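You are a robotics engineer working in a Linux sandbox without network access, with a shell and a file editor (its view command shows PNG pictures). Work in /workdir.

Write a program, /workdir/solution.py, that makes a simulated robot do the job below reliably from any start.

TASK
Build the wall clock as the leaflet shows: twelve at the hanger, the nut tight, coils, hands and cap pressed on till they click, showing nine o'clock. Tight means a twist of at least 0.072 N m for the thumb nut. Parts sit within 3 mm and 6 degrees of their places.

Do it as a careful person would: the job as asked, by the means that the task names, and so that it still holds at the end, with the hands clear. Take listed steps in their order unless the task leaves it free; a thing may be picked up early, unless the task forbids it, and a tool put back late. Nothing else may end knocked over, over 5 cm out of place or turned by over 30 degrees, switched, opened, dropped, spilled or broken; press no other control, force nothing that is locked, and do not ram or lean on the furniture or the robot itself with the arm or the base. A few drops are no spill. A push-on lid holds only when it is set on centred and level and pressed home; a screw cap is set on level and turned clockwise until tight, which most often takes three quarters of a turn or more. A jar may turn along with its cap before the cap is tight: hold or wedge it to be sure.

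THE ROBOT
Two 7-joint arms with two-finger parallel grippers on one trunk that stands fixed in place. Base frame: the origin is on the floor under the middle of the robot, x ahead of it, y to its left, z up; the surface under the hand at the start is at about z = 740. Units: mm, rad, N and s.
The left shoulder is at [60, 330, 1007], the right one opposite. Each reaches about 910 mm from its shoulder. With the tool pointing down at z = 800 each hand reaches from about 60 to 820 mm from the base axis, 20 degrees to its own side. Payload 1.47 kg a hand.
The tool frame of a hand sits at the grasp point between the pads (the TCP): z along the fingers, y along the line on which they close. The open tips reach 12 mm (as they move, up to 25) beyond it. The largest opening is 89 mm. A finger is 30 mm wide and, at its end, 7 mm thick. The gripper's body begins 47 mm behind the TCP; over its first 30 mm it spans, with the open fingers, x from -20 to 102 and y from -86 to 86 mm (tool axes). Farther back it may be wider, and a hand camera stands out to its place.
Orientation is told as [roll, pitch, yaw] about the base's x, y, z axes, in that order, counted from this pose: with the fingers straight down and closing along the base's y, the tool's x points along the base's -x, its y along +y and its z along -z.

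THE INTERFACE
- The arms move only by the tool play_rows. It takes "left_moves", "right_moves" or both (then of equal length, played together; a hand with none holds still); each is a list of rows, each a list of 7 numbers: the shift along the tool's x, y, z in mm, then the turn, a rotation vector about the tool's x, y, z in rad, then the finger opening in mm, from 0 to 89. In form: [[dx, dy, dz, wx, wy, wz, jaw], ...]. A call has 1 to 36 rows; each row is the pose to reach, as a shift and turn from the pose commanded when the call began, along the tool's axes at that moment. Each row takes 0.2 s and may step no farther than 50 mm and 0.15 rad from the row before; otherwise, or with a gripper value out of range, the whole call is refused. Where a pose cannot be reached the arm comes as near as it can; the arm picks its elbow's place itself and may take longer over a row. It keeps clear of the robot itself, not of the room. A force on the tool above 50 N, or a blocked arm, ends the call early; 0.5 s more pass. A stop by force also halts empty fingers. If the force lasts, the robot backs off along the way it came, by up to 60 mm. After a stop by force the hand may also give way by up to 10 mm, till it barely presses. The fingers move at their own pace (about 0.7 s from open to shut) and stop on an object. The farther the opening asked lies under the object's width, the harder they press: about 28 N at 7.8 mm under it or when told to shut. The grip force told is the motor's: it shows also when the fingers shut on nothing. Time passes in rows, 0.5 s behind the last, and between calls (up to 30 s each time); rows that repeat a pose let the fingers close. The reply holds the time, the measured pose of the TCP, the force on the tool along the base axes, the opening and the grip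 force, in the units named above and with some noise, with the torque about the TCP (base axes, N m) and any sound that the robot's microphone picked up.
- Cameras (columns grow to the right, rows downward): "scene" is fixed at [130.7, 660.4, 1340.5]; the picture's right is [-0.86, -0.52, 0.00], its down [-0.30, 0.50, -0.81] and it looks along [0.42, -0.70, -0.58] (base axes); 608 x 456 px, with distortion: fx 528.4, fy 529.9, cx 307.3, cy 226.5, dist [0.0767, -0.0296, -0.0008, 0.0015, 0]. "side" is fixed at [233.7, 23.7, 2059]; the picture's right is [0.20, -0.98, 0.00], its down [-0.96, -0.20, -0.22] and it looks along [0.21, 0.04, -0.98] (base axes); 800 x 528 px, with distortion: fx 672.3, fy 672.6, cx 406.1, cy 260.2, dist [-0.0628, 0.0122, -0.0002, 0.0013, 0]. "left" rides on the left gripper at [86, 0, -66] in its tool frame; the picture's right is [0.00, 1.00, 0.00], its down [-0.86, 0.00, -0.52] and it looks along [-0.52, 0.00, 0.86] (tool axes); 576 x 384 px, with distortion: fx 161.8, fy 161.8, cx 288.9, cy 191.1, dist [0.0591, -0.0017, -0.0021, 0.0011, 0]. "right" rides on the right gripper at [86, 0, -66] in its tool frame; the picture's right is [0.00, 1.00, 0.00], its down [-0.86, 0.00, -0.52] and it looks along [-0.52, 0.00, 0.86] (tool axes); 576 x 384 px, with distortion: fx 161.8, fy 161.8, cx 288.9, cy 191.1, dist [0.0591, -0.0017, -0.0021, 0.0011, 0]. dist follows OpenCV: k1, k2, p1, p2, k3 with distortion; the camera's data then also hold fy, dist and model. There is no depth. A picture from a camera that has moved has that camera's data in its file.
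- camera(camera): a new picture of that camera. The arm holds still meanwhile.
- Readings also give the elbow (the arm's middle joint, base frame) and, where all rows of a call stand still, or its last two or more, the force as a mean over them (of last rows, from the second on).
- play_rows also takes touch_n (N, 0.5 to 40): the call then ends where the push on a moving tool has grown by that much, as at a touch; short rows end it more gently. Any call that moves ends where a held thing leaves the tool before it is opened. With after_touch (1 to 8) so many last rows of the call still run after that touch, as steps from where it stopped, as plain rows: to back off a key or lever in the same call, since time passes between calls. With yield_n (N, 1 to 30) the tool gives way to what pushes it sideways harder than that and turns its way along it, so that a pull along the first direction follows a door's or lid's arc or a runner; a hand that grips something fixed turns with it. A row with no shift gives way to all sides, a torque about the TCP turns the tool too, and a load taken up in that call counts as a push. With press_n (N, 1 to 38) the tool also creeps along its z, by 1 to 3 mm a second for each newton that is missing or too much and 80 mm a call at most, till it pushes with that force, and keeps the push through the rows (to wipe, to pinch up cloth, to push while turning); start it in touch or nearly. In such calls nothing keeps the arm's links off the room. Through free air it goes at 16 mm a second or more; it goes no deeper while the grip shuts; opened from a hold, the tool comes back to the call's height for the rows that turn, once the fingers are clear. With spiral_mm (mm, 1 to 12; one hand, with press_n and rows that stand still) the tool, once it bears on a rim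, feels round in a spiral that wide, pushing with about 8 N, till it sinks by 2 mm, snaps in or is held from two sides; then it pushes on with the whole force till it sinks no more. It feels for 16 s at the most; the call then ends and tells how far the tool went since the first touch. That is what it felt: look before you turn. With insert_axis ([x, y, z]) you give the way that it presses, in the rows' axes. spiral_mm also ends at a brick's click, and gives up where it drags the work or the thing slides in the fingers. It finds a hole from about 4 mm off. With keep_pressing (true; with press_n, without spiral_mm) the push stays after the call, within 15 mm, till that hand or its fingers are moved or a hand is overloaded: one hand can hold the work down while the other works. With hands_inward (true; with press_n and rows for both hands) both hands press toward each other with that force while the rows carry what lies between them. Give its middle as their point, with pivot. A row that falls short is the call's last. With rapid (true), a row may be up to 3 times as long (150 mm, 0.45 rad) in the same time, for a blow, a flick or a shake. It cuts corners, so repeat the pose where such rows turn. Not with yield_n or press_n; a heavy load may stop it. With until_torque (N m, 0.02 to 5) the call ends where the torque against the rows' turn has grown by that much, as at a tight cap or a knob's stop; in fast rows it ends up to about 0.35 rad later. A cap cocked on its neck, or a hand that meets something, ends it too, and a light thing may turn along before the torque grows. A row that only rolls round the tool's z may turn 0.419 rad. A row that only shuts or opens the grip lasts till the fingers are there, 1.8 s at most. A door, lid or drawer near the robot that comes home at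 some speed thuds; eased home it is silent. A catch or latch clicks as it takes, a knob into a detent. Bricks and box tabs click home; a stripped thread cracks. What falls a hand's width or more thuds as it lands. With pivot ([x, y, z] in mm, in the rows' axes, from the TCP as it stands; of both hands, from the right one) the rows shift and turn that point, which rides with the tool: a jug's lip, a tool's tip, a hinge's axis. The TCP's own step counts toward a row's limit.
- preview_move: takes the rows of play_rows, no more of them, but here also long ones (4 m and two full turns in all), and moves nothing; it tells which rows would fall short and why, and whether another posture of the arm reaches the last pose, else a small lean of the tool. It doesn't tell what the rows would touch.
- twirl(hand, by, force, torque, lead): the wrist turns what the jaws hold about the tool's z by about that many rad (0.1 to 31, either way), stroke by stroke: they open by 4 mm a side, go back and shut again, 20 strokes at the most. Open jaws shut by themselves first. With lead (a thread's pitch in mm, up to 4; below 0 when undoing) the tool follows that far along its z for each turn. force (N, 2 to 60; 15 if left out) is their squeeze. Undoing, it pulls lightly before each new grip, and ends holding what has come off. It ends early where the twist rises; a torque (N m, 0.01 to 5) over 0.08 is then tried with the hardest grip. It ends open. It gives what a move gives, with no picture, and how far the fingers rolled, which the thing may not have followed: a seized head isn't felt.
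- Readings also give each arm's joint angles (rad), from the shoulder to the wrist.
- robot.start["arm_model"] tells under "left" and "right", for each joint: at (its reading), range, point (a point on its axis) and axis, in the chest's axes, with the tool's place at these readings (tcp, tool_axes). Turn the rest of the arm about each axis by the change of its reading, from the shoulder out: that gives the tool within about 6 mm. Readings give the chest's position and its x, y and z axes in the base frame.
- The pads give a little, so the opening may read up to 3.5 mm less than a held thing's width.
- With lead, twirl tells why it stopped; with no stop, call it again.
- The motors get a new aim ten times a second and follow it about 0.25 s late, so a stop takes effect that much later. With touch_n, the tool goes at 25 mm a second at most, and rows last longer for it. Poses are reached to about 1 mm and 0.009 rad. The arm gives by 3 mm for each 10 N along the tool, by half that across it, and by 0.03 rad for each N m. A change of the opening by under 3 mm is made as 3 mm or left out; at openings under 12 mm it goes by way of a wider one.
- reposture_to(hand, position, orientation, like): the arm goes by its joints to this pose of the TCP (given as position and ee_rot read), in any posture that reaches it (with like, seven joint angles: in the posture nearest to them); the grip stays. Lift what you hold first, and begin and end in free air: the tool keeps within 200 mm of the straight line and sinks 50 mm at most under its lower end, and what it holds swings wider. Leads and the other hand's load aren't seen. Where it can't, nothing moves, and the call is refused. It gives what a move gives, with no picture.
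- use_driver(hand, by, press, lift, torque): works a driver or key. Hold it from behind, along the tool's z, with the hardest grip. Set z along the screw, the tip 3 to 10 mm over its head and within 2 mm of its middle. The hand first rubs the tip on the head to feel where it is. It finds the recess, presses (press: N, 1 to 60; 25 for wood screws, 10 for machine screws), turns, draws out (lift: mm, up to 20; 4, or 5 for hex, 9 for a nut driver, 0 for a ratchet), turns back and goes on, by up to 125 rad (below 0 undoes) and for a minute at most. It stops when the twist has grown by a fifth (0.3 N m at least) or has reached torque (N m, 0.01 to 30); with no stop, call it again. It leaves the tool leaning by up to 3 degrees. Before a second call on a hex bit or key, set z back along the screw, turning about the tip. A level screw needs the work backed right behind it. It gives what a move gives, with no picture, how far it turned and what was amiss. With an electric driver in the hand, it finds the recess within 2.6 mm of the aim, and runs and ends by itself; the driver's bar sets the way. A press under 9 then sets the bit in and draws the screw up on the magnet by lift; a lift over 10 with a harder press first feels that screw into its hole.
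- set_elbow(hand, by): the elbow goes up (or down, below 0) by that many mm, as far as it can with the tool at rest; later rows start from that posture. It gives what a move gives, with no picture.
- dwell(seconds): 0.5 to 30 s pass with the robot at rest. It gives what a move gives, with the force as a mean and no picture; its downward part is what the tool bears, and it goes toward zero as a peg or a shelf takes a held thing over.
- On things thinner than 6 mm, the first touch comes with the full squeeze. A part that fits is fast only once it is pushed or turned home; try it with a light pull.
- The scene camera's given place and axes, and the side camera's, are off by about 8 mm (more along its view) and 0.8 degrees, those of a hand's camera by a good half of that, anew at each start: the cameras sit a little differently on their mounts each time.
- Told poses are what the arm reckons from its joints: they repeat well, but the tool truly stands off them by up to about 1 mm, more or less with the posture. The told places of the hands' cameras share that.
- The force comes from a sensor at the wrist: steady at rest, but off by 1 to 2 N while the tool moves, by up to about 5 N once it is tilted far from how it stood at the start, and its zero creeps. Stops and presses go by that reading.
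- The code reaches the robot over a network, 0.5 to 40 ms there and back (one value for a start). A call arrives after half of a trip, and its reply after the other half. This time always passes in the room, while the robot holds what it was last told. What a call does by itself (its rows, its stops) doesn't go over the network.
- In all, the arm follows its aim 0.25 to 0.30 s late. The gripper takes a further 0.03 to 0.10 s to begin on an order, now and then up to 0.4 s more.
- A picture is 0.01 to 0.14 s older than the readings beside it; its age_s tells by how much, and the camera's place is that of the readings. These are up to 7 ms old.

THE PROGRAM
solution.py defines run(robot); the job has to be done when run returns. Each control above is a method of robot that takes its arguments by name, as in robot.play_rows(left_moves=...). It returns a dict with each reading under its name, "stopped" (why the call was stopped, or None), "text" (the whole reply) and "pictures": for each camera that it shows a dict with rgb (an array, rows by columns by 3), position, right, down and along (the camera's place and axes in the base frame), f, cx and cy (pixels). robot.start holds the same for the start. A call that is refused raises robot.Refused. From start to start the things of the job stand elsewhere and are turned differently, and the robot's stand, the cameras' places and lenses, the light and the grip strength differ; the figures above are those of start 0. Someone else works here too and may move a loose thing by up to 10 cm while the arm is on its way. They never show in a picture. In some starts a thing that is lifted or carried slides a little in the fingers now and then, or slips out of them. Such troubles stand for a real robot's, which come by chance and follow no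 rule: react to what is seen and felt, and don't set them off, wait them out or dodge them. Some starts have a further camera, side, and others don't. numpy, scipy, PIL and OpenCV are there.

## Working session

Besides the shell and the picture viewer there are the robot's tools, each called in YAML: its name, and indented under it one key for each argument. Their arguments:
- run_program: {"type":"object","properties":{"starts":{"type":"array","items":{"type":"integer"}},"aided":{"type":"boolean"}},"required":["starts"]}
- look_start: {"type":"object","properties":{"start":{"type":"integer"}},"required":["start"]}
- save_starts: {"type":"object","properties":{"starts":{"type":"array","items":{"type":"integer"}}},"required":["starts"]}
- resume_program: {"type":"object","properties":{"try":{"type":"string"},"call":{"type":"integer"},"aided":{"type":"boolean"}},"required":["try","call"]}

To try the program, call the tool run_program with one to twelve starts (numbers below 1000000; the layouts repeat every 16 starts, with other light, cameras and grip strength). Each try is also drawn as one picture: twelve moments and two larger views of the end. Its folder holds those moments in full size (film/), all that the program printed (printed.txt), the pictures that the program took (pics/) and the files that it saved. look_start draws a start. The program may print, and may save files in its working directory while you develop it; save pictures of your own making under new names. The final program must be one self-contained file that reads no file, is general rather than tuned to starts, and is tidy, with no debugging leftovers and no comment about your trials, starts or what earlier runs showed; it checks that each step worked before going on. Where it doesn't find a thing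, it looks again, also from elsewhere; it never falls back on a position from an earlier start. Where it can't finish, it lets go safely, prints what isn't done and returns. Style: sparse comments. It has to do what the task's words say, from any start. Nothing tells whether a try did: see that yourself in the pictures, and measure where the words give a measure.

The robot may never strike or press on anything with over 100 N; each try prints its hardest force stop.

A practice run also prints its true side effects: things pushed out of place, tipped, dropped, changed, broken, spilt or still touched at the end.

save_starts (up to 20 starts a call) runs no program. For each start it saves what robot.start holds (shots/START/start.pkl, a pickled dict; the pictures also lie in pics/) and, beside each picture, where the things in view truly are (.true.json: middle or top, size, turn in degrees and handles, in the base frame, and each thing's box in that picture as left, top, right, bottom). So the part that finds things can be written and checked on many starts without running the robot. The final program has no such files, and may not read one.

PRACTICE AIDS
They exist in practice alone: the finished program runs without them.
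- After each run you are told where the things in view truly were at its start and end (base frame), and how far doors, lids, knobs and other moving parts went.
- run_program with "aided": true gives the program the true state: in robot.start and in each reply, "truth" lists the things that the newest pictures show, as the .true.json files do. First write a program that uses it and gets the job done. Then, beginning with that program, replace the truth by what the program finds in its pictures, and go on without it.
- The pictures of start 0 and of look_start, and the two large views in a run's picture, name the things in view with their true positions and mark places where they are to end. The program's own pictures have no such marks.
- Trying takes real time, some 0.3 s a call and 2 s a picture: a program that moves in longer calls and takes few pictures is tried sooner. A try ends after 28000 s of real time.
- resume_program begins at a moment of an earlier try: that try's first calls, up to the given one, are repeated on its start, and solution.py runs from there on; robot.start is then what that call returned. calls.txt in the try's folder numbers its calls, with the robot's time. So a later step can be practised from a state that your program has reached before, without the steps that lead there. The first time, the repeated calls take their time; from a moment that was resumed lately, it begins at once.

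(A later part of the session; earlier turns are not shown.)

```bash
cd /workdir && cat dev2.py devlog.py mk.sh lg.sh t3.py s13.py s14.py lay.py; ls runs
```

```text
import time as _time, traceback as _tb, functools as _ft
np.set_printoptions(precision=2, suppress=True, linewidth=200)
_G = {}
_KIND = {'coil': 'hour coil', 'nut': 'thumb nut', 'cap': 'pearl cap', 'hour': 'hour hand', 'minute': 'minute hand', 'movement': 'clock movement', 'dial': 'pink clock face', 'face': 'pink clock face', 'case': 'clock case', 'board': 'green work board'}
_CTR = {'coil': (0, 0, 8.2), 'nut': (0, 0, 4), 'cap': (0, 0, 5.7), 'hour': (12.5, 0, 3.5), 'minute': (20, 0, 3.5), 'movement': (-8, 0, 24.3), 'dial': (0, 0, 6.4), 'face': (0, 0, 6.4), 'case': (13, 0, 17), 'board': (0, 0, 5)}
_YAW = {'hour': 180, 'minute': 90, 'movement': 90, 'dial': 90, 'face': 90}
def _say(*a):
    r = _G['r']; print('  #%d t%.0f' % (r.n, r.last.get('t', 0)), *a, flush=True); print('   >>>', *a, file=r.log, flush=True)
def _desc(b):
    if b is None: return 'None'
    s = '%s p%s yaw %.1f tilt %.0f sc %.2f' % (b.kind, b.p.round(1), math.degrees(b.yaw), math.degrees(b.tilt), b.score)
    ts = [t for t in _G['r'].truth.values() if t['name'] == _KIND.get(b.kind)]
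    if ts:
        c = b.world(vec(*_CTR[b.kind])); t = min(ts, key=lambda t: np.linalg.norm(c - t['centre']))
        s += ' | err %s T%d' % ((c - t['centre']).round(1), t['tilt'])
        if b.kind in _YAW: s += ' dyaw %.1f' % wrap(math.degrees(b.yaw) - t['yaw'] - _YAW[b.kind], 360)
    return s
def _spy(owner, name, show, tag=True):
    f = owner[name] if isinstance(owner, dict) else getattr(owner, name)
    @_ft.wraps(f)
    def g(*a, **k):
        r = _G['r']; old = r.tag; t0 = _time.process_time()
        if tag: r.tag = (name, next((x if isinstance(x, str) else x.kind for x in a if isinstance(x, (str, Body))), ''), r.n)
        try: out = f(*a, **k)
        finally: r.tag = old
        if show:
            text = show(out, *a, **k)
            if text: _say(name, text, '[%.1fs]' % (_time.process_time() - t0))
        return out
    if isinstance(owner, dict): owner[name] = g
    else: setattr(owner, name, g)
def _grasp(g): return 'None' if not g else 'az %.0f lean %.0f x_up %.2f pt %s jaw %.0f' % (math.degrees(bearing(g.axes[:, 0])), math.degrees(math.acos(-g.axes[2, 2] * .99999)), g.axes[2, 0], g.point.round(1), g.jaw)
def _state(j):
    _pickle.dump(dict(bench=_flat(j.bench), mounts={a.side: a.mount for a in (j.left, j.right)}), open('s%03d.pkl' % _G['r'].n, 'wb'))
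def _flat(b):
    f = lambda x: None if x is None else (x.kind, x.p, x.axes, [f(s) for s in x.solids if isinstance(s, Body)])
    return dict(board=f(b.board), case=f(b.case), face=f(b.face), movement=f(b.movement), face_on=b.face_on, spots=[(s.p, s.strength, s.unlike) for s in b.spots])
_g = globals()
_spy(Job, 'overview', lambda o, j: ' / '.join(_desc(b) for b in (j.bench.board, j.bench.case, j.bench.face, j.bench.movement)))
_spy(Job, 'prepare', lambda o, j: 'mounts %s %s' % (j.left.mount * [1, 1, 1, 100, 100, 100], j.right.mount * [1, 1, 1, 100, 100, 100]))
_spy(Job, 'survey', lambda o, j: ' '.join('%s(%d,%d|%.2f|%.1f)' % (min(s.unlike, key=s.unlike.get), *s.p[:2], s.strength, min(s.unlike.values())) for s in j.bench.spots))
_spy(Job, 'sight_face', lambda o, j, **k: _desc(j.bench.face))
_spy(Job, 'sight_case', lambda o, j: _desc(j.bench.case))
_spy(Job, 'sight_post', lambda o, j, *a: '%s clock %s' % (_desc(o[0]), _desc(j.bench.face)))
_spy(Job, 'examine', lambda o, j, k, p: _state(j) or '%s at %s -> %s' % (k, p.round(), _desc(o)))
_spy(_g, 'locate', lambda o, *a: ' '.join('(T%.0f %.2f)' % (math.degrees(b.tilt), b.score) for b in o[:5]) + ' ' + (_desc(o[0]) if o else ''), False)
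_spy(_g, 'plan_fitting', lambda o, *a: _grasp(o), False)
_spy(_g, 'plan_ferry', lambda o, *a: '%s %s' % (o[0] and o[0].side, _grasp(o[1])), False)
_spy(_g, 'plan_laying', lambda o, b, a, h, s: 'None' if o is None else '%s z_axis %s -> %s' % (o[0].round(1), o[1][:, 2], _desc(h.riding(*o))), False)
_spy(_g, 'held_as_seen', lambda o, b, v: 'expected %s seen %s' % (b.p.round(1), _desc(o)), False)
_spy(Job, 'descend_and_shut', lambda o, j, a, *r: '%s width %.1f' % (a.side, a.width))
_spy(Job, 'hover', lambda o, j, *a: _state(j) or '%s' % o.round(1))
_spy(Job, 'ease_in', lambda o, j, p, *a: 'off %s' % (j.left.p - p).round(1))
_spy(Job, 'press_home', lambda o, j: '%s foot %s' % (o, j.left.carried.p.round(1)))
_spy(Arm, 'lower', lambda o, a, p, *r, **k: a.held and 'short %.1f foot %s F %s' % (o, a.carried.p.round(1), a.force), False)
_fit0 = fit
def fit(body, views, *a, **k):
    p0 = body.p.copy(); out = _fit0(body, views, *a, **k)
    if len(views) == 1: _say('  fit1', out.kind, 'shift', (out.p - p0).round(1), 'tool', (views[0].tool.T @ (out.p - p0)).round(1), 'sc %.2f' % out.score)
    return out
_run0 = run
def run(robot):
    _G['r'] = robot
    import builtins, sys
    keep = open('out.txt', 'w')
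    def tee(*a, file=None, flush=False):
        builtins.print(*a, file=file or keep, flush=True)
        if file is None and not str(a[0]).startswith('  #'): builtins.print('#%d' % robot.n, *a)
    _g['print'] = tee
    try: _run0(robot)
    except Exception: print(_tb.format_exc())
    _say('END')


import pickle as _pickle
_ARM_MODEL = {'left': {'at': [0.47176, -0.10681, 0.03508, 2.03174, 0.00401, 1.21632, -2.63597], 'range': [[-3.05433, 3.05433], [-2.02458, 2.05949], [-3.05433, 3.05433], [-0.05236, 3.15905], [-3.05433, 3.05433], [-1.65806, 3.10669], [-3.05433, 3.05433]], 'point': [[60.0, 330.0, 0.0], [60.0, 330.0, 0.0], [32.2, 344.2, 291.3], [77.8, 318.8, 296.9], [382.3, 150.0, 250.8], [382.3, 150.0, 250.8], [448.8, 113.2, 153.8]], 'axis': [[0.0, 0.0, -1.0], [0.4545, 0.8908, 0.0], [0.0949, -0.0484, -0.9943], [0.4853, 0.8743, 0.0037], [-0.8207, 0.454, 0.3469], [0.4841, 0.875, 0.0], [-0.0002, 0.0001, 1.0]], 'slides': [False, False, False, False, False, False, False], 'tcp': [448.8, 113.2, 4.0], 'tool_axes': [[-1.0, -0.0003, -0.0002], [-0.0003, 1.0, -0.0001], [0.0002, -0.0001, -1.0]]}, 'right': {'at': [1.71636, -0.81629, -1.17286, 2.0272, -0.73775, 1.52193, -2.4014], 'range': [[-3.05433, 3.05433], [-2.02458, 2.05949], [-3.05433, 3.05433], [-0.05236, 3.15905], [-3.05433, 3.05433], [-1.65806, 3.10669], [-3.05433, 3.05433]], 'point': [[60.0, -330.0, 0.0], [60.0, -330.0, 0.0], [91.0, -541.2, 200.7], [136.8, -520.4, 215.5], [426.7, -326.3, 256.2], [426.7, -326.3, 256.2], [482.8, -275.1, 159.2]], 'axis': [[0.0, 0.0, 1.0], [-0.9894, -0.1451, 0.0], [0.1057, -0.7209, 0.685], [-0.475, 0.5686, 0.6716], [0.7376, 0.6735, -0.0485], [-0.6743, 0.7385, -0.0002], [0.0003, 0.0001, -1.0]], 'slides': [False, False, False, False, False, False, False], 'tcp': [482.9, -275.1, 9.4], 'tool_axes':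 [[-1.0, 0.0001, -0.0003], [0.0001, 1.0, 0.0001], [0.0003, 0.0001, -1.0]]}}
class _Log:
    def __init__(s, robot):
        s._r = robot; s.start = dict(robot.start); s.start.setdefault('arm_model', _ARM_MODEL); s.Refused = robot.Refused; s.n = 0; s.tag = None; s.last = robot.start; s.k = 0; s.log = open('log.txt', 'w'); s.truth = {}
    def __getattr__(s, name):
        f = getattr(s._r, name)
        def call(**kw):
            r = f(**kw); s.n += 1
            if r.get('truth'):
                names = {t['name'] for t in r['truth']}
                s.truth = {k: t for k, t in s.truth.items() if t['name'] not in names}
                s.truth.update({(t['name'], tuple(t['centre'])): t for t in r['truth']})
            if name == 'camera':
                s.k += 1
                _pickle.dump(dict(s.last, pictures=r['pictures'], truth=r.get('truth'), tag=s.tag), open('c%03d.pkl' % s.n, 'wb'))
                print(s.n, 'camera', kw['camera'], s.tag, file=s.log); return r
            if 'left_position' in r: s.last = r
            short = ' '.join('%s=%s' % (k.replace('_moves', ''), np.round(v, 2).tolist() if isinstance(v, (list, float)) and 'moves' not in k else v if 'moves' not in k else (len(v), [round(x, 2) for x in v[-1]])) for k, v in kw.items() if k != 'like')
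            std = ('t:', 'left_', 'right_', 'chest', 'left joints', 'right joints')
            extra = [l for l in r['text'].split('\n') if not l.split(':')[0].endswith(('position', 'rot', 'force', 'torque', 'width', 'angles', 'elbow', 'axes', 'z of', 'truth')) and not l.startswith('t:')]
            side = 'right' if ('right_moves' in kw or 'right' in (kw.get('hand'), kw.get('camera'))) else 'left'
            print(s.n, name, short, '->', r.get('t'), *[r.get(side + k) for k in ('_position', '_ee_rot', '_force', '_ft_torque', '_gripper_width', '_gripper_force')], extra, file=s.log, flush=True)
            return r
        return call
_run = run
def run(robot):
    _run(_Log(robot))
#!/bin/sh
cd /workdir
cat p1_base.py p2_shapes.py p3_view.py p4_arm.py p5_find.py p6_bench.py p6_read.py p7_job.py > clean.py
if [ "$1" = final ]; then cp clean.py solution.py; else cat clean.py $1 dev2.py devlog.py > solution.py; fi
python3 -m py_compile solution.py
#!/bin/sh
# lg.sh RUN lo hi : raw log between calls
awk -v lo=$2 -v hi=$3 '{if ($1 ~ /^[0-9]+$/) n=$1; if (n>=lo && n<=hi) print}' /workdir/runs/$1/log.txt | sed 's/; the commanded pose now lies on the row.s line, as far along as the tool got//; s/the force on the tool changed by as much as was asked/TOUCH/; s/play_rows //' | cut -c1-${4:-230}
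import pickle, glob, re, sys, os, time
os.chdir('/workdir')
for _f in sorted(glob.glob('p[1-9]_*.py')): exec(compile(open(_f).read(),_f,'exec'))
np.set_printoptions(precision=2,suppress=True,linewidth=170)
DATA={2:'007_start2',**{s:f'008_start{s}' for s in (0,1,3,4,6,7,11,13,14,15)}}
def lv(run,n,mounts=None):
    r=pickle.load(open(f'runs/{run}/c{n:03d}.pkl','rb'))
    side=list(r['pictures'])[0]; p=r['pictures'][side]
    if side not in('left','right'): return None
    R=Rotation.from_euler('xyz',r[side+'_ee_rot']).as_matrix()@DOWN; t=np.array(r[side+'_position'])
    v=View(p,t,R,r[side+'_gripper_width'],mounts[side] if mounts else np.zeros(6)); v.truth=r.get('truth'); v.tag=r.get('tag'); v.side=side; v.n=n
    return v
def views(run,mounts=None,tag=None):
    out=[]
    for l in open(f'runs/{run}/log.txt'):
        w=l.split()
        if w[1]=='camera' and w[2] in('left','right') and (tag is None or tag in l): out.append(lv(run,int(w[0]),mounts))
    return out
def group(vs):
    g={}
    for v in vs:
        if isinstance(v.tag,tuple): g.setdefault((v.tag[0],tuple(v.tag[1])),[]).append(v)
    return g
def montage(ims, cols, path='v/a.png'):
    h=max(i.shape[0] for i in ims); w=max(i.shape[1] for i in ims); rows=(len(ims)+cols-1)//cols
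    o=np.zeros((rows*h,cols*w,3),np.uint8)
    for k,i in enumerate(ims): o[(k//cols)*h:(k//cols)*h+i.shape[0],(k%cols)*w:(k%cols)*w+i.shape[1]]=np.clip(i,0,255)
    cv2.imwrite(path,o[:,:,::-1])
def zoom(v,c,half,S,pts=(),gamma=1.0,text=None):
    u0,v0=np.clip(np.round(v.project(np.array(c,float))).astype(int),0,[576,384])-half
    pad=cv2.copyMakeBorder(v.rgb,200,200,200,200,0)
    im=np.clip(cv2.resize(pad[v0+200:v0+200+2*half,u0+200:u0+200+2*half],None,fx=S,fy=S,interpolation=cv2.INTER_CUBIC),0,255)
    im=(255*(im/255.)**gamma).astype(np.uint8)
    cols=[(255,0,0),(0,0,255),(255,0,255),(0,200,255),(255,255,0),(0,255,0)]
    for k,P in enumerate(pts):
        for uv in (v.project(np.array(P,float).reshape(-1,3))-[u0,v0]+0.5)*S-0.5: cv2.circle(im,tuple(np.round(uv).astype(int)),1,cols[k%6],-1)
    if text: cv2.putText(im,str(text),(2,11),0,0.4,(255,255,0),1)
    return im
def elev(v,c,z0,z1,half,S,gamma=1.0):
    d=v.place-np.array([c[0],c[1],0]); d[2]=0; d=unit(d); e=np.cross(UP,d)
    a,b=np.meshgrid(np.arange(-half,half,1/S),np.arange(z1,z0,-1/S))
    uv=v.project(vec(c[0],c[1],0)+a[...,None]*e+b[...,None]*UP).astype(np.float32)
    im=(255*(np.clip(cv2.remap(v.rgb,uv[...,0],uv[...,1],cv2.INTER_CUBIC),0,255)/255)**gamma).astype(np.uint8)
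    for z in range(z0,z1):
        if z%2==0:
            for y in range(-half+half%2,half,2): cv2.circle(im,(int((y+half)*S),int((z1-z)*S)),2 if (z%10==0 or y==0) else 1,(255,0,0) if z%10==0 else (0,0,255),-1)
    return im
MOUNTS=pickle.load(open('mounts.pkl','rb'))
KIND={'hour coil':'coil','thumb nut':'nut','pearl cap':'cap','hour hand':'hour','minute hand':'minute','clock movement':'movement'}
def true_body(t):
    k=KIND[t['name']]; yaw=rad(t['yaw'])+{'hour':math.pi,'minute':math.pi/2,'movement':math.pi/2}.get(k,0)
    off={'hour':12.5,'minute':20,'movement':-8}.get(k,0)
    return Body(k,vec(*t['centre'][:2],t['foot_top_z'][0])-off*heading(yaw),spin(UP*yaw))
def truth_of(vs,name,c):
    ts=[t for v in vs for t in v.truth if t['name']==name]
    return min(ts,key=lambda t:np.linalg.norm(np.array(t['centre'])-c)) if ts else None
def ortho(v,b,z,xs,ys,S,gamma=0.7):
    x,y=np.meshgrid(np.arange(xs[0],xs[1],1/S),np.arange(ys[1],ys[0],-1/S))
    uv=v.project(b.world(np.stack([x,y,z+0*x],-1))).astype(np.float32)
    im=(255*(np.clip(cv2.remap(v.rgb,uv[...,0],uv[...,1],cv2.INTER_CUBIC),0,255)/255)**gamma).astype(np.uint8)
    for xx in range(xs[0],xs[1],2):
        for yy in range(ys[0],ys[1],2): cv2.circle(im,(int((xx-xs[0])*S),int((ys[1]-yy)*S)),1 if xx%10==0 or yy==0 else 0,(255,0,0),-1)
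    return im
def state(run,n):
    fs=sorted(glob.glob(f'runs/{run}/s[0-9]*.pkl')); f=min(fs,key=lambda f:abs(int(re.search(r's(\d+)\.pkl',f)[1])-n))
    d=pickle.load(open(f,'rb')); b=Bench()
    def mk(x):
        if x is None: return None
        o=Body(x[0],x[1],x[2]); o.solids=o.solids+[mk(s) for s in x[3]]; return o
    for k in('board','case','face','movement'): setattr(b,k,mk(d['bench'][k]))
    b.face_on=d['bench']['face_on']
    for p,st,un in d['bench']['spots']:
        s=Spot(p,st,np.zeros(4)); s.unlike=un; b.spots.append(s)
    return b,d['mounts']
def tagged(run,name,mounts=None):
    g={}
    for l in open(f'runs/{run}/log.txt'):
        w=l.split()
        if len(w)>3 and w[1]=='camera' and f"('{name}'" in l: g.setdefault(eval(l[l.index('('):]),[]).append(int(w[0]))
    return g
exec(open('/workdir/t3.py').read())
run=sys.argv[1]; ims=[]
G=tagged(run,'examine')
for n in map(int,sys.argv[2].split(',')):
    key=[k for k,v in G.items() if v[0]-3<=n<=v[-1]+1][-1]; b,m=state(run,G[key][-1]); vs=[lv(run,k,m) for k in G[key]]
    name=[k for k,v in KIND.items() if v==key[1]][0]; t=truth_of(vs,name,vs[0].tcp)
    ims+=[zoom(v,t['centre'],50,2,[],gamma=0.8,text=(v.n,v.side)) for v in vs]+[np.zeros((200,200,3))]*(7-len(vs))
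montage(ims,7)
exec(open('/workdir/t3.py').read())
want=sys.argv[1].split(',')
for run in sys.argv[2:]:
  run=os.path.basename(run.rstrip('/'))
  for key,ns in tagged(run,'examine').items():
    k=key[1]
    if k not in want: continue
    b,m=state(run,ns[-1]); vs=[lv(run,n,m) for n in ns]
    name=[n for n,v in KIND.items() if v==k][0]; t=truth_of(vs,name,vs[0].tcp)
    if t is None or not vs[0].sees(np.array(t['centre'])): continue
    for use in ([vs[:4]]+([vs] if len(vs)>4 and k=='cap' else [])):
        t0=time.time(); c=np.array(t['centre'],float)
        place=c+vec(-18,-5,0) if k=='movement' else update_spots(b,use,k,c)
        if place is None: print(run,ns[-1],k,'no spot'); continue
        r=locate(k,place,use,b.level_at,[b.board]); x=r[0]
        ctr=x.world({'coil':(0,0,8.2),'nut':(0,0,4),'cap':(0,0,5.7),'hour':(12.5,0,3.5),'minute':(20,0,3.5),'movement':(-8,0,24.3)}[k]*np.ones(3))
        alt=[y for y in r if y.axes[:,2]@x.axes[:,2]<0.8]
        print(run,ns[-1],len(use),k,'err',(ctr-c).round(1),'tilt',t['tilt'],round(57.3*x.tilt),'sc %.2f'%x.score,[(round(57.3*y.tilt),round(float(y.score),2)) for y in alt[:2]],'%.1f'%(time.time()-t0))
import json,glob,numpy as np
for s in range(16):
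    T={}
    for f in glob.glob(f'shots/{s}/pics/*.true.json'):
        d=json.load(open(f)); d=d if isinstance(d,list) else d.get('things',d)
        for t in d: T[(t['name'],tuple(t['centre']))]=t
    T=list(T.values()); b=[t for t in T if t['name']=='green work board'][0]['centre']
    print(s,'board',b[:2],' | '.join('%s %d,%d,%d y%d%s'%(t['name'].split()[-1 if t['name'].split()[-1] not in('hand',) else 0][:4],*t['centre'],t['yaw'],' T%d'%t['tilt'] if t['tilt']>3 else '') for t in sorted(T,key=lambda t:t['name']) if t['name'] not in('green work board','clock case','pink clock face')))
002_start0
003_start0
004_start0
005_start0
006_start0
007_start2
008_start0
008_start1
008_start11
008_start13
008_start14
008_start15
008_start3
008_start4
008_start6
008_start7
009_start10
010_start10
011_start10
012_start10
013_start10
014_start10
015_start10
016_start0
016_start1
016_start2
016_start3
016_start4
016_start7
```

```bash
cd /workdir && cat runs/016_start2/out.txt | cut -c1-220 | tail -90; cat runs/016_start2/printed.txt | tail
```

```text
  #350 t896 held_as_seen expected [552.8  91.  814.3] seen hour p[552.8  91.  814.3] yaw 85.4 tilt 0 sc 0.00 | err [-0.2 -0.6 -0.2] T0 dyaw 0.4 [0.1s]
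  #351 t896 hover [553.1  90.8 816.1] [0.1s]
  #352 t902 lower short 2.0 foot [552.9  90.8 789.5] F [-0.5  0.   0.2] [0.0s]
  #352 t902 ease_in off [-0.3 -0.3  0.5] [0.0s]
  #353 t904 press_home True foot [553.3  90.3 788.1] [0.0s]
  #364 t931 locate (T24 0.52) (T26 0.45) (T24 0.40) (T156 0.39) (T99 0.35) minute p[ 579.5 -209.3  741.9] yaw 74.3 tilt 24 sc 0.52 | err [-0.6  0.9 -0.8] T25 dyaw -1.7 [1.3s]
  #364 t931 examine minute at [ 583. -206.  740.] -> minute p[ 579.5 -209.3  741.9] yaw 74.3 tilt 24 sc 0.52 | err [-0.6  0.9 -0.8] T25 dyaw -1.7 [1.6s]
  #364 t931 plan_fitting None [0.0s]
  #364 t931 plan_ferry right az -104 lean 4 x_up -0.00 pt [-10.    0.   22.9] jaw 24 [0.6s]
  #367 t943   fit1 minute shift [ 0.5 -0.3  0. ] tool [ 0.1 -0.6 -0. ] sc 0.56
  #369 t948 descend_and_shut right width 12.1 [0.1s]
  #370 t949 plan_laying [527.1 -61.3 781.7] z_axis [ 0.3   0.17 -0.94] -> minute p[525.3 -62.4 752.9] yaw -150.1 tilt 4 sc 0.00 | err [-80.8 122.8 -16.3] T22 dyaw 143.9 [0.0s]
  #372 t958 lower short 0.1 foot [525.2 -62.6 752.5] F [ 0.4  0.2 -0.9] [0.0s]
  #383 t984 locate (T0 0.52) (T0 0.52) (T0 0.52) (T177 0.36) (T158 0.31) minute p[525.7 -62.7 752. ] yaw -160.6 tilt 0 sc 0.52 | err [-0.2 -0.3  0.5] T0 dyaw 0.4 [1.2s]
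  #383 t984 examine minute at [513. -69. 752.] -> minute p[525.7 -62.7 752. ] yaw -160.6 tilt 0 sc 0.52 | err [-0.2 -0.3  0.5] T0 dyaw 0.4 [1.6s]
  #383 t984 plan_fitting az -161 lean 0 x_up 0.00 pt [ 0.   0.  23.9] jaw 24 [0.0s]
  #387 t991   fit1 minute shift [ 0.6 -0.4  0. ] tool [-0.5 -0.6  0. ] sc 0.62
  #389 t995 descend_and_shut left width 12.1 [0.1s]
  #396 t1008 sight_post shaft p[553.1  91.  760. ] yaw -0.6 tilt 0 sc 0.36 clock face p[553.8  91.6 776. ] yaw -0.6 tilt 0 sc 0.35 | err [-0.2 -0.4  0.4] T0 dyaw -0.6 [0.5s]
  #398 t1012   fit1 minute shift [0.7 0.2 0. ] tool [ 0.7 -0.2 -0. ] sc 0.51
again: the minute hand has slid in the fingers
  #399 t1014 plan_laying [502.7 -59.8 779.2] z_axis [ 0.  0. -1.] -> minute p[502.9 -59.9 752. ] yaw -41.6 tilt 0 sc 0.00 | err [ -55.2 -163.2 -106.4] T7 dyaw -36.6 [0.0s]
  #401 t1020 lower short 0.2 foot [503.3 -60.3 751.7] F [-0.4  0.  -0.7] [0.0s]
  #413 t1044 locate (T0 0.61) (T0 0.61) (T0 0.61) (T175 0.49) (T170 0.48) minute p[502.6 -60.1 752. ] yaw -46.5 tilt 0 sc 0.61 | err [-0.6 -0.6  0.5] T0 dyaw -0.5 [1.3s]
  #413 t1044 examine minute at [514. -70. 752.] -> minute p[502.6 -60.1 752. ] yaw -46.5 tilt 0 sc 0.61 | err [-0.6 -0.6  0.5] T0 dyaw -0.5 [1.6s]
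  #413 t1044 plan_fitting az -46 lean 0 x_up 0.00 pt [ 0.   0.  23.9] jaw 24 [0.0s]
  #417 t1054   fit1 minute shift [0.2 0.2 0. ] tool [-0.  -0.3  0. ] sc 0.55
  #419 t1058 descend_and_shut left width 12.4 [0.1s]
  #426 t1074 sight_post shaft p[553.2  90.8 760. ] yaw -0.5 tilt 0 sc 0.37 clock face p[553.8  90.8 776. ] yaw -0.5 tilt 0 sc 0.36 | err [-0.2 -0.2  0.4] T0 dyaw -0.5 [0.5s]
  #430 t1080   fit1 minute shift [0.4 0.2 0. ] tool [ 0.4 -0.2  0. ] sc 0.43
again: the minute hand has slid in the fingers
  #431 t1082 plan_laying [502.4 -59.6 779.5] z_axis [ 0.  0. -1.] -> minute p[502.8 -60.  752.1] yaw -41.3 tilt 0 sc 0.00 | err [ -55.2 -162.2 -106.5] T9 dyaw -36.3 [0.0s]
  #433 t1088 lower short 0.2 foot [503.  -59.6 751.8] F [-0.2 -0.3 -0.3] [0.0s]
  #443 t1110 locate (T0 0.58) (T0 0.58) (T0 0.58) (T174 0.49) (T175 0.47) minute p[504.  -60.8 752. ] yaw -46.4 tilt 0 sc 0.58 | err [-0.2 -0.3  0.5] T0 dyaw -0.4 [1.3s]
  #443 t1110 examine minute at [514. -69. 752.] -> minute p[504.  -60.8 752. ] yaw -46.4 tilt 0 sc 0.58 | err [-0.2 -0.3  0.5] T0 dyaw -0.4 [1.6s]
  #443 t1110 plan_fitting az -46 lean 0 x_up 0.00 pt [ 0.   0.  23.9] jaw 24 [0.0s]
  #445 t1117   fit1 minute shift [ 0.1 -0.   0. ] tool [ 0.1 -0.1 -0. ] sc 0.56
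  #447 t1122 descend_and_shut left width 12.1 [0.1s]
  #454 t1137 sight_post shaft p[553.3  90.6 760. ] yaw -0.6 tilt 0 sc 0.38 clock face p[553.7  90.9 776. ] yaw -0.6 tilt 0 sc 0.36 | err [-0.3 -0.1  0.4] T0 dyaw -0.6 [0.5s]
  #456 t1141   fit1 minute shift [0.5 0.2 0. ] tool [ 0.5 -0.2  0. ] sc 0.47
again: the minute hand has slid in the fingers
  #457 t1143 plan_laying [502.9 -60.  779.2] z_axis [ 0.  0. -1.] -> minute p[502.8 -60.  752. ] yaw -41.3 tilt 0 sc 0.00 | err [ -55.1 -162.2 -107.5] T9 dyaw -36.3 [0.0s]
  #459 t1148 lower short 0.1 foot [502.7 -59.7 751.6] F [-0.4  0.  -0.4] [0.0s]
  #469 t1171 locate (T0 0.63) (T0 0.63) (T0 0.63) (T175 0.47) (T166 0.46) minute p[503.2 -60.6 752. ] yaw -46.0 tilt 0 sc 0.63 | err [ 0.1 -1.   0.5] T0 dyaw -0.0 [1.3s]
  #469 t1171 examine minute at [513. -69. 752.] -> minute p[503.2 -60.6 752. ] yaw -46.0 tilt 0 sc 0.63 | err [ 0.1 -1.   0.5] T0 dyaw -0.0 [1.7s]
  #469 t1171 plan_fitting az -46 lean 0 x_up 0.00 pt [ 0.   0.  23.9] jaw 24 [0.0s]
  #471 t1179   fit1 minute shift [ 0.1 -0.2  0. ] tool [ 0.2  0.1 -0. ] sc 0.60
  #473 t1183 descend_and_shut left width 12.1 [0.1s]
  #480 t1199 sight_post shaft p[553.5  90.6 760. ] yaw -0.5 tilt 0 sc 0.40 clock face p[553.8  91.  776. ] yaw -0.5 tilt 0 sc 0.35 | err [-0.2 -0.   0.4] T0 dyaw -0.5 [0.5s]
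  #482 t1203   fit1 minute shift [-0.   0.2  0. ] tool [-0.  -0.2  0. ] sc 0.53
  #482 t1203 held_as_seen expected [553.7  90.8 815.1] seen minute p[553.7  90.8 815.1] yaw -6.1 tilt 0 sc 0.00 | err [-0.5 -0.3 -1.4] T1 dyaw -0.1 [0.1s]
  #483 t1204 hover [553.1  90.6 823.3] [0.1s]
  #484 t1206 lower short 12.6 foot [553.5  90.5 807.6] F [-0.4 -0.5 -0.2] [0.0s]
  #486 t1215 lower short 2.4 foot [553.9  90.6 797.4] F [-0.4  0.   0. ] [0.0s]
  #486 t1215 ease_in off [ 0.3 -0.   0.9] [0.0s]
  #487 t1218 press_home True foot [553.4  90.5 796.3] [0.0s]
again: the right arm stopped short: None
  #499 t1246 locate (T120 0.14) (T60 0.13) (T60 0.13) (T75 0.12) (T60 0.12) cap p[731.6 -94.2 756. ] yaw 180.0 tilt 120 sc 0.14 | err [295.6  74.8   7.2] T132 [1.2s]
  #507 t1264 locate (T0 0.14) (T120 0.12) (T60 0.11) (T75 0.11) (T75 0.11) cap p[737.8 -92.2 752. ] yaw -2.6 tilt 0 sc 0.14 | err [296.8  76.8  11.7] T132 [1.6s]
  #507 t1264 examine cap at [743. -94. 740.] -> None [3.6s]
  #517 t1285 locate (T0 0.21) (T90 0.17) (T90 0.17) (T75 0.17) (T75 0.17) cap p[ 768.2 -103.9  740. ] yaw -5.9 tilt 0 sc 0.21 | err [327.2  65.1  -0.3] T132 [1.1s]
  #528 t1306 locate (T60 0.17) (T75 0.17) (T60 0.16) (T60 0.16) (T75 0.16) cap p[772.6 -91.9 744.9] yaw 19.2 tilt 60 sc 0.17 | err [327.9  80.3   1.8] T132 [1.5s]
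  #528 t1306 examine cap at [758. -97. 740.] -> None [3.6s]
  #543 t1332 survey cap(444,-171|0.26|1.2) [1.8s]
  #553 t1354 locate (T135 0.49) (T150 0.46) (T135 0.46) (T90 0.42) (T120 0.42) cap p[ 444.2 -166.3  750. ] yaw -98.2 tilt 135 sc 0.49 | err [-0.   0.4 -0. ] T132 [1.1s]
  #559 t1370 locate (T135 0.48) (T150 0.47) (T135 0.46) (T150 0.42) (T120 0.40) cap p[ 444.2 -166.4  750.1] yaw -98.2 tilt 135 sc 0.48 | err [-0.1  0.3  0.1] T132 [1.6s]
  #559 t1370 examine cap at [ 444. -171.  740.] -> cap p[ 444.2 -166.4  750.1] yaw -98.2 tilt 135 sc 0.48 | err [-0.1  0.3  0.1] T132 [3.2s]
  #559 t1370 plan_fitting None [0.0s]
  #559 t1370 plan_ferry None None [10.2s]
again: the fingers can't get at the cap
  #567 t1400 locate (T135 0.52) (T135 0.51) (T150 0.48) (T150 0.45) (T120 0.44) cap p[ 444.1 -166.3  750.1] yaw -98.2 tilt 135 sc 0.52 | err [-0.2  0.4  0.1] T132 [1.2s]
  #573 t1416 locate (T135 0.50) (T135 0.48) (T150 0.47) (T150 0.44) (T105 0.41) cap p[ 444.1 -166.2  750.1] yaw -98.2 tilt 135 sc 0.50 | err [-0.2  0.4  0.1] T132 [1.7s]
  #573 t1416 examine cap at [ 445. -166.  740.] -> cap p[ 444.1 -166.2  750.1] yaw -98.2 tilt 135 sc 0.50 | err [-0.2  0.4  0.1] T132 [3.3s]
  #573 t1416 plan_fitting None [0.0s]
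  #573 t1416 plan_ferry None None [10.0s]
again: the fingers can't get at the cap
  #581 t1445 locate (T135 0.48) (T135 0.45) (T150 0.42) (T150 0.40) (T120 0.39) cap p[ 443.1 -165.5  750.2] yaw -52.2 tilt 135 sc 0.48 | err [0.1 0.  0.1] T132 [1.1s]
  #587 t1460 locate (T135 0.44) (T135 0.44) (T150 0.43) (T150 0.40) (T120 0.37) cap p[ 442.8 -165.3  750. ] yaw -52.2 tilt 135 sc 0.44 | err [-0.2  0.2 -0. ] T132 [1.6s]
  #587 t1460 examine cap at [ 445. -166.  740.] -> cap p[ 442.8 -165.3  750. ] yaw -52.2 tilt 135 sc 0.44 | err [-0.2  0.2 -0. ] T132 [3.1s]
  #587 t1460 plan_fitting None [0.0s]
  #587 t1460 plan_ferry None None [10.0s]
again: the fingers can't get at the cap
  #595 t1489 locate (T135 0.49) (T135 0.48) (T120 0.44) (T120 0.43) (T150 0.42) cap p[ 444.  -166.9  750.2] yaw -98.2 tilt 135 sc 0.49 | err [-0.3 -0.3  0.1] T132 [1.1s]
  #601 t1505 locate (T135 0.49) (T135 0.48) (T150 0.43) (T120 0.42) (T150 0.41) cap p[ 443.9 -166.8  750.1] yaw -98.2 tilt 135 sc 0.49 | err [-0.3 -0.2  0.1] T132 [1.5s]
  #601 t1505 examine cap at [ 445. -166.  740.] -> cap p[ 443.9 -166.8  750.1] yaw -98.2 tilt 135 sc 0.49 | err [-0.3 -0.2  0.1] T132 [3.0s]
  #601 t1505 plan_fitting None [0.0s]
  #601 t1505 plan_ferry None None [9.4s]
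again: the fingers can't get at the cap
Stopped: it went wrong too often. Not done: cap
  #602 t1522 END
#398 again: the minute hand has slid in the fingers
#430 again: the minute hand has slid in the fingers
#456 again: the minute hand has slid in the fingers
#491 again: the right arm stopped short: None
#559 again: the fingers can't get at the cap
#573 again: the fingers can't get at the cap
#587 again: the fingers can't get at the cap
#601 again: the fingers can't get at the cap
#601 Stopped: it went wrong too often. Not done: cap
```

```bash
cd /workdir && tail -30 runs/016_start7/out.txt | cut -c1-220; grep -n twirl runs/016_start7/log.txt | cut -c1-500; grep -n twirl runs/016_start2/log.txt | cut -c1-500;  grep -n twirl runs/015_start10/log.txt | cut -c1-500
```

```text
  #331 t771 examine coil at [548.   8. 752.] -> None [0.4s]
  #339 t790 locate (T122 0.12) (T90 0.12) (T119 0.12) (T88 0.11) (T0 0.11) coil p[387.4 -63.4 753.5] yaw -77.1 tilt 122 sc 0.12 | err [-163.5 -208.2  -38.9] T0 [1.0s]
  #345 t808 locate (T91 0.20) (T91 0.18) (T120 0.14) (T118 0.12) (T120 0.12) coil p[378.3 -57.8 749.2] yaw -0.6 tilt 91 sc 0.20 | err [-167.8 -206.   -39. ] T0 [1.4s]
  #345 t808 examine coil at [382. -68. 740.] -> None [2.9s]
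  #361 t839 survey cap(380,-70|0.23|0.5) nut(547,8|0.55|0.7) hour(622,-33|0.56|0.8) minute(631,-119|0.52|1.0) coil(647,0|0.58|1.8) [1.9s]
  #370 t866 locate (T0 0.52) (T16 0.43) (T14 0.41) (T19 0.37) (T15 0.36) coil p[646.7   0.2 752. ] yaw -16.7 tilt 0 sc 0.52 | err [-0.3  0.2  0.2] T0 [1.0s]
  #370 t866 examine coil at [647.  -1. 752.] -> coil p[646.7   0.2 752. ] yaw -16.7 tilt 0 sc 0.52 | err [-0.3  0.2  0.2] T0 [1.3s]
  #370 t866 plan_fitting az -75 lean 0 x_up 0.00 pt [ 7.5  0.  23.9] jaw 33 [1.0s]
  #374 t876   fit1 coil shift [-0.3  0.5  0. ] tool [-0.5  0.1  0. ] sc 0.38
  #376 t880 descend_and_shut left width 21.6 [0.1s]
  #383 t895 sight_post pin p[606.   80.9 776. ] yaw 0.0 tilt 0 sc 0.31 clock face p[605.4 141.1 776. ] yaw 0.0 tilt 0 sc 0.36 | err [0.4 1.1 0.4] T0 dyaw 0.0 [0.4s]
  #388 t906   fit1 coil shift [-0.1 -0.   0. ] tool [ 0.   0.1 -0. ] sc 0.37
  #388 t906 held_as_seen expected [606.1  81.3 791.5] seen coil p[606.1  81.3 791.5] yaw -30.3 tilt 0 sc 0.00 | err [ 0.1  0.3 -0.3] T0 [0.1s]
  #389 t906 hover [605.8  88.  807.8] [0.1s]
  #390 t910 lower short 2.6 foot [606.2  80.8 781.1] F [-1.  -0.4  0.5] [0.0s]
  #390 t910 ease_in off [ 0.3 -0.1  1.1] [0.0s]
  #392 t916 press_home True foot [606.1  80.7 778. ] [0.0s]
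  #402 t939 locate (T0 0.63) (T21 0.23) (T22 0.22) (T19 0.22) (T21 0.22) nut p[547.9   7.9 752. ] yaw -0.0 tilt 0 sc 0.63 | err [-0.1 -0.1  0. ] T180 [0.7s]
  #402 t939 examine nut at [548.   8. 752.] -> nut p[547.9   7.9 752. ] yaw -0.0 tilt 0 sc 0.63 | err [-0.1 -0.1  0. ] T180 [1.1s]
  #402 t939 plan_fitting az -30 lean 0 x_up 0.00 pt [ 0.   0.  22.9] jaw 34 [0.0s]
  #404 t945   fit1 nut shift [ 0.3 -0.2  0. ] tool [ 0.4  0.  -0. ] sc 0.73
  #406 t950 descend_and_shut left width 21.6 [0.1s]
  #413 t965 sight_post shaft p[605.3 140.7 760. ] yaw 0.0 tilt 0 sc 0.44 clock face p[605.4 141.  776. ] yaw 0.0 tilt 0 sc 0.37 | err [0.4 1.  0.4] T0 dyaw 0.0 [0.4s]
  #415 t970   fit1 nut shift [-0.2  0.   0. ] tool [-0.2  0.   0. ] sc 0.58
  #415 t970 held_as_seen expected [604.9 140.9 814. ] seen nut p[604.9 140.9 814. ] yaw 7.4 tilt 0 sc 0.00 | err [-0.1  0.9  0. ] T179 [0.1s]
  #416 t971 hover [605.1 140.8 806.7] [0.1s]
  #417 t978 lower short 1.5 foot [605.4 140.8 780. ] F [-0.7 -0.1  0.2] [0.0s]
  #417 t978 ease_in off [0.1 0.1 0. ] [0.0s]
Stopped: the nut doesn't tighten. Not done: nut, hour, minute, cap
  #432 t1293 END
546:418 twirl hand=left by=12.0 force=20.0 torque=0.1 lead=0.8 -> 1018.6 [603.9, 139.7, 807.2] [0.009, 0.007, 0.177] [-0.7, -0.4, -0.2] [0.09, -0.08, -0.04] 33.3 0.1 ['fingers rolled: 12.008', 'strokes: 5']
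548:420 twirl hand=left by=12.0 force=20.0 torque=0.1 lead=0.8 -> 1062.7 [605.0, 142.3, 808.0] [-0.005, -0.009, 0.178] [-0.8, -0.3, -0.3] [0.07, -0.08, -0.04] 32.0 0.0 ['fingers rolled: 12.008', 'strokes: 5']
550:422 twirl hand=left by=12.0 force=20.0 torque=0.1 lead=0.8 -> 1106.6 [605.1, 141.7, 808.5] [0.005, 0.002, 0.178] [-0.7, -0.5, -0.3] [0.12, -0.06, -0.05] 32.5 0.0 ['fingers rolled: 12.008', 'strokes: 5']
552:424 twirl hand=left by=12.0 force=20.0 torque=0.1 lead=0.8 -> 1151.7 [604.9, 141.8, 808.6] [0.003, -0.01, 0.166] [-0.8, -0.5, 0.0] [0.1, -0.09, -0.05] 32.0 0.0 ['fingers rolled: 12.008', 'strokes: 5']
554:426 twirl hand=left by=12.0 force=20.0 torque=0.1 lead=0.8 -> 1196.2 [606.2, 141.1, 808.7] [0.005, 0.009, 0.166] [-0.6, -0.5, -0.1] [0.11, -0.05, -0.04] 32.0 0.0 ['fingers rolled: 12.008', 'strokes: 5']
556:428 twirl hand=left by=12.0 force=20.0 torque=0.1 lead=0.8 -> 1240.3 [604.9, 140.7, 808.3] [-0.005, -0.011, 0.173] [-0.6, -0.4, -0.1] [0.09, -0.05, -0.03] 32.0 0.0 ['fingers rolled: 12.008', 'strokes: 5']
558:430 twirl hand=left by=12.0 force=20.0 torque=0.1 lead=0.8 -> 1284.6 [606.0, 141.6, 808.8] [0.012, 0.003, 0.162] [-0.5, -0.4, 0.1] [0.1, -0.05, -0.03] 32.0 0.1 ['fingers rolled: 12.008', 'strokes: 5']
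390:295 twirl hand=left by=12.0 force=20.0 torque=0.1 lead=0.8 -> 684.5 [553.3, 90.2, 809.3] [-0.002, -0.007, 0.168] [-0.4, -0.1, -0.3] [0.02, -0.05, 0.0] 33.1 0.1 ['fingers rolled: 12.008', 'strokes: 5']
392:297 twirl hand=left by=12.0 force=20.0 torque=0.1 lead=0.8 -> 728.5 [553.0, 89.4, 808.0] [0.01, -0.004, 0.168] [-0.6, -0.2, -0.3] [0.02, -0.09, -0.01] 32.0 0.1 ['fingers rolled: 12.008', 'strokes: 5']
394:299 twirl hand=left by=12.0 force=20.0 torque=0.1 lead=0.8 -> 771.8 [552.4, 90.7, 806.6] [0.007, -0.011, 0.167] [-0.4, -0.1, -0.1] [0.03, -0.07, -0.02] 32.0 0.1 ['fingers rolled: 12.008', 'strokes: 5']
396:301 twirl hand=left by=12.0 force=20.0 torque=0.1 lead=0.8 -> 790.7 [553.2, 91.6, 807.3] [0.002, -0.004, 1.544] [-0.6, -0.3, -0.1] [0.06, -0.09, 0.0] 32.8 0.2 ['fingers rolled: 2.007', 'strokes: 3', 'stopped: the twist at the wrist rose to the torque asked for']
435:341 twirl hand=left by=12.0 force=20.0 torque=0.1 lead=0.8 -> 766.1 [608.4, 140.8, 808.8] [0.003, -0.012, 0.162] [-0.2, 0.0, 0.9] [-0.02, -0.04, 0.01] 32.0 0.2 ['fingers rolled: 12.008', 'strokes: 5']
437:343 twirl hand=left by=12.0 force=20.0 torque=0.1 lead=0.8 -> 810.5 [608.0, 141.4, 807.8] [0.002, 0.0, 0.167] [0.0, -0.2, 0.5] [0.01, -0.02, 0.01] 32.4 0.1 ['fingers rolled: 12.008', 'strokes: 5']
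439:345 twirl hand=left by=12.0 force=20.0 torque=0.1 lead=0.8 -> 854.6 [608.1, 142.1, 807.0] [-0.004, -0.002, 0.174] [0.0, -0.2, 0.5] [0.02, -0.03, 0.01] 32.0 0.0 ['fingers rolled: 12.008', 'strokes: 5']
441:347 twirl hand=left by=12.0 force=20.0 torque=0.1 lead=0.8 -> 874.1 [609.4, 141.7, 806.7] [0.0, -0.007, 1.665] [-0.3, -0.4, 0.7] [0.05, -0.07, 0.02] 32.8 0.1 ['fingers rolled: 1.902', 'strokes: 3', 'stopped: the twist at the wrist rose to the torque asked for']
```

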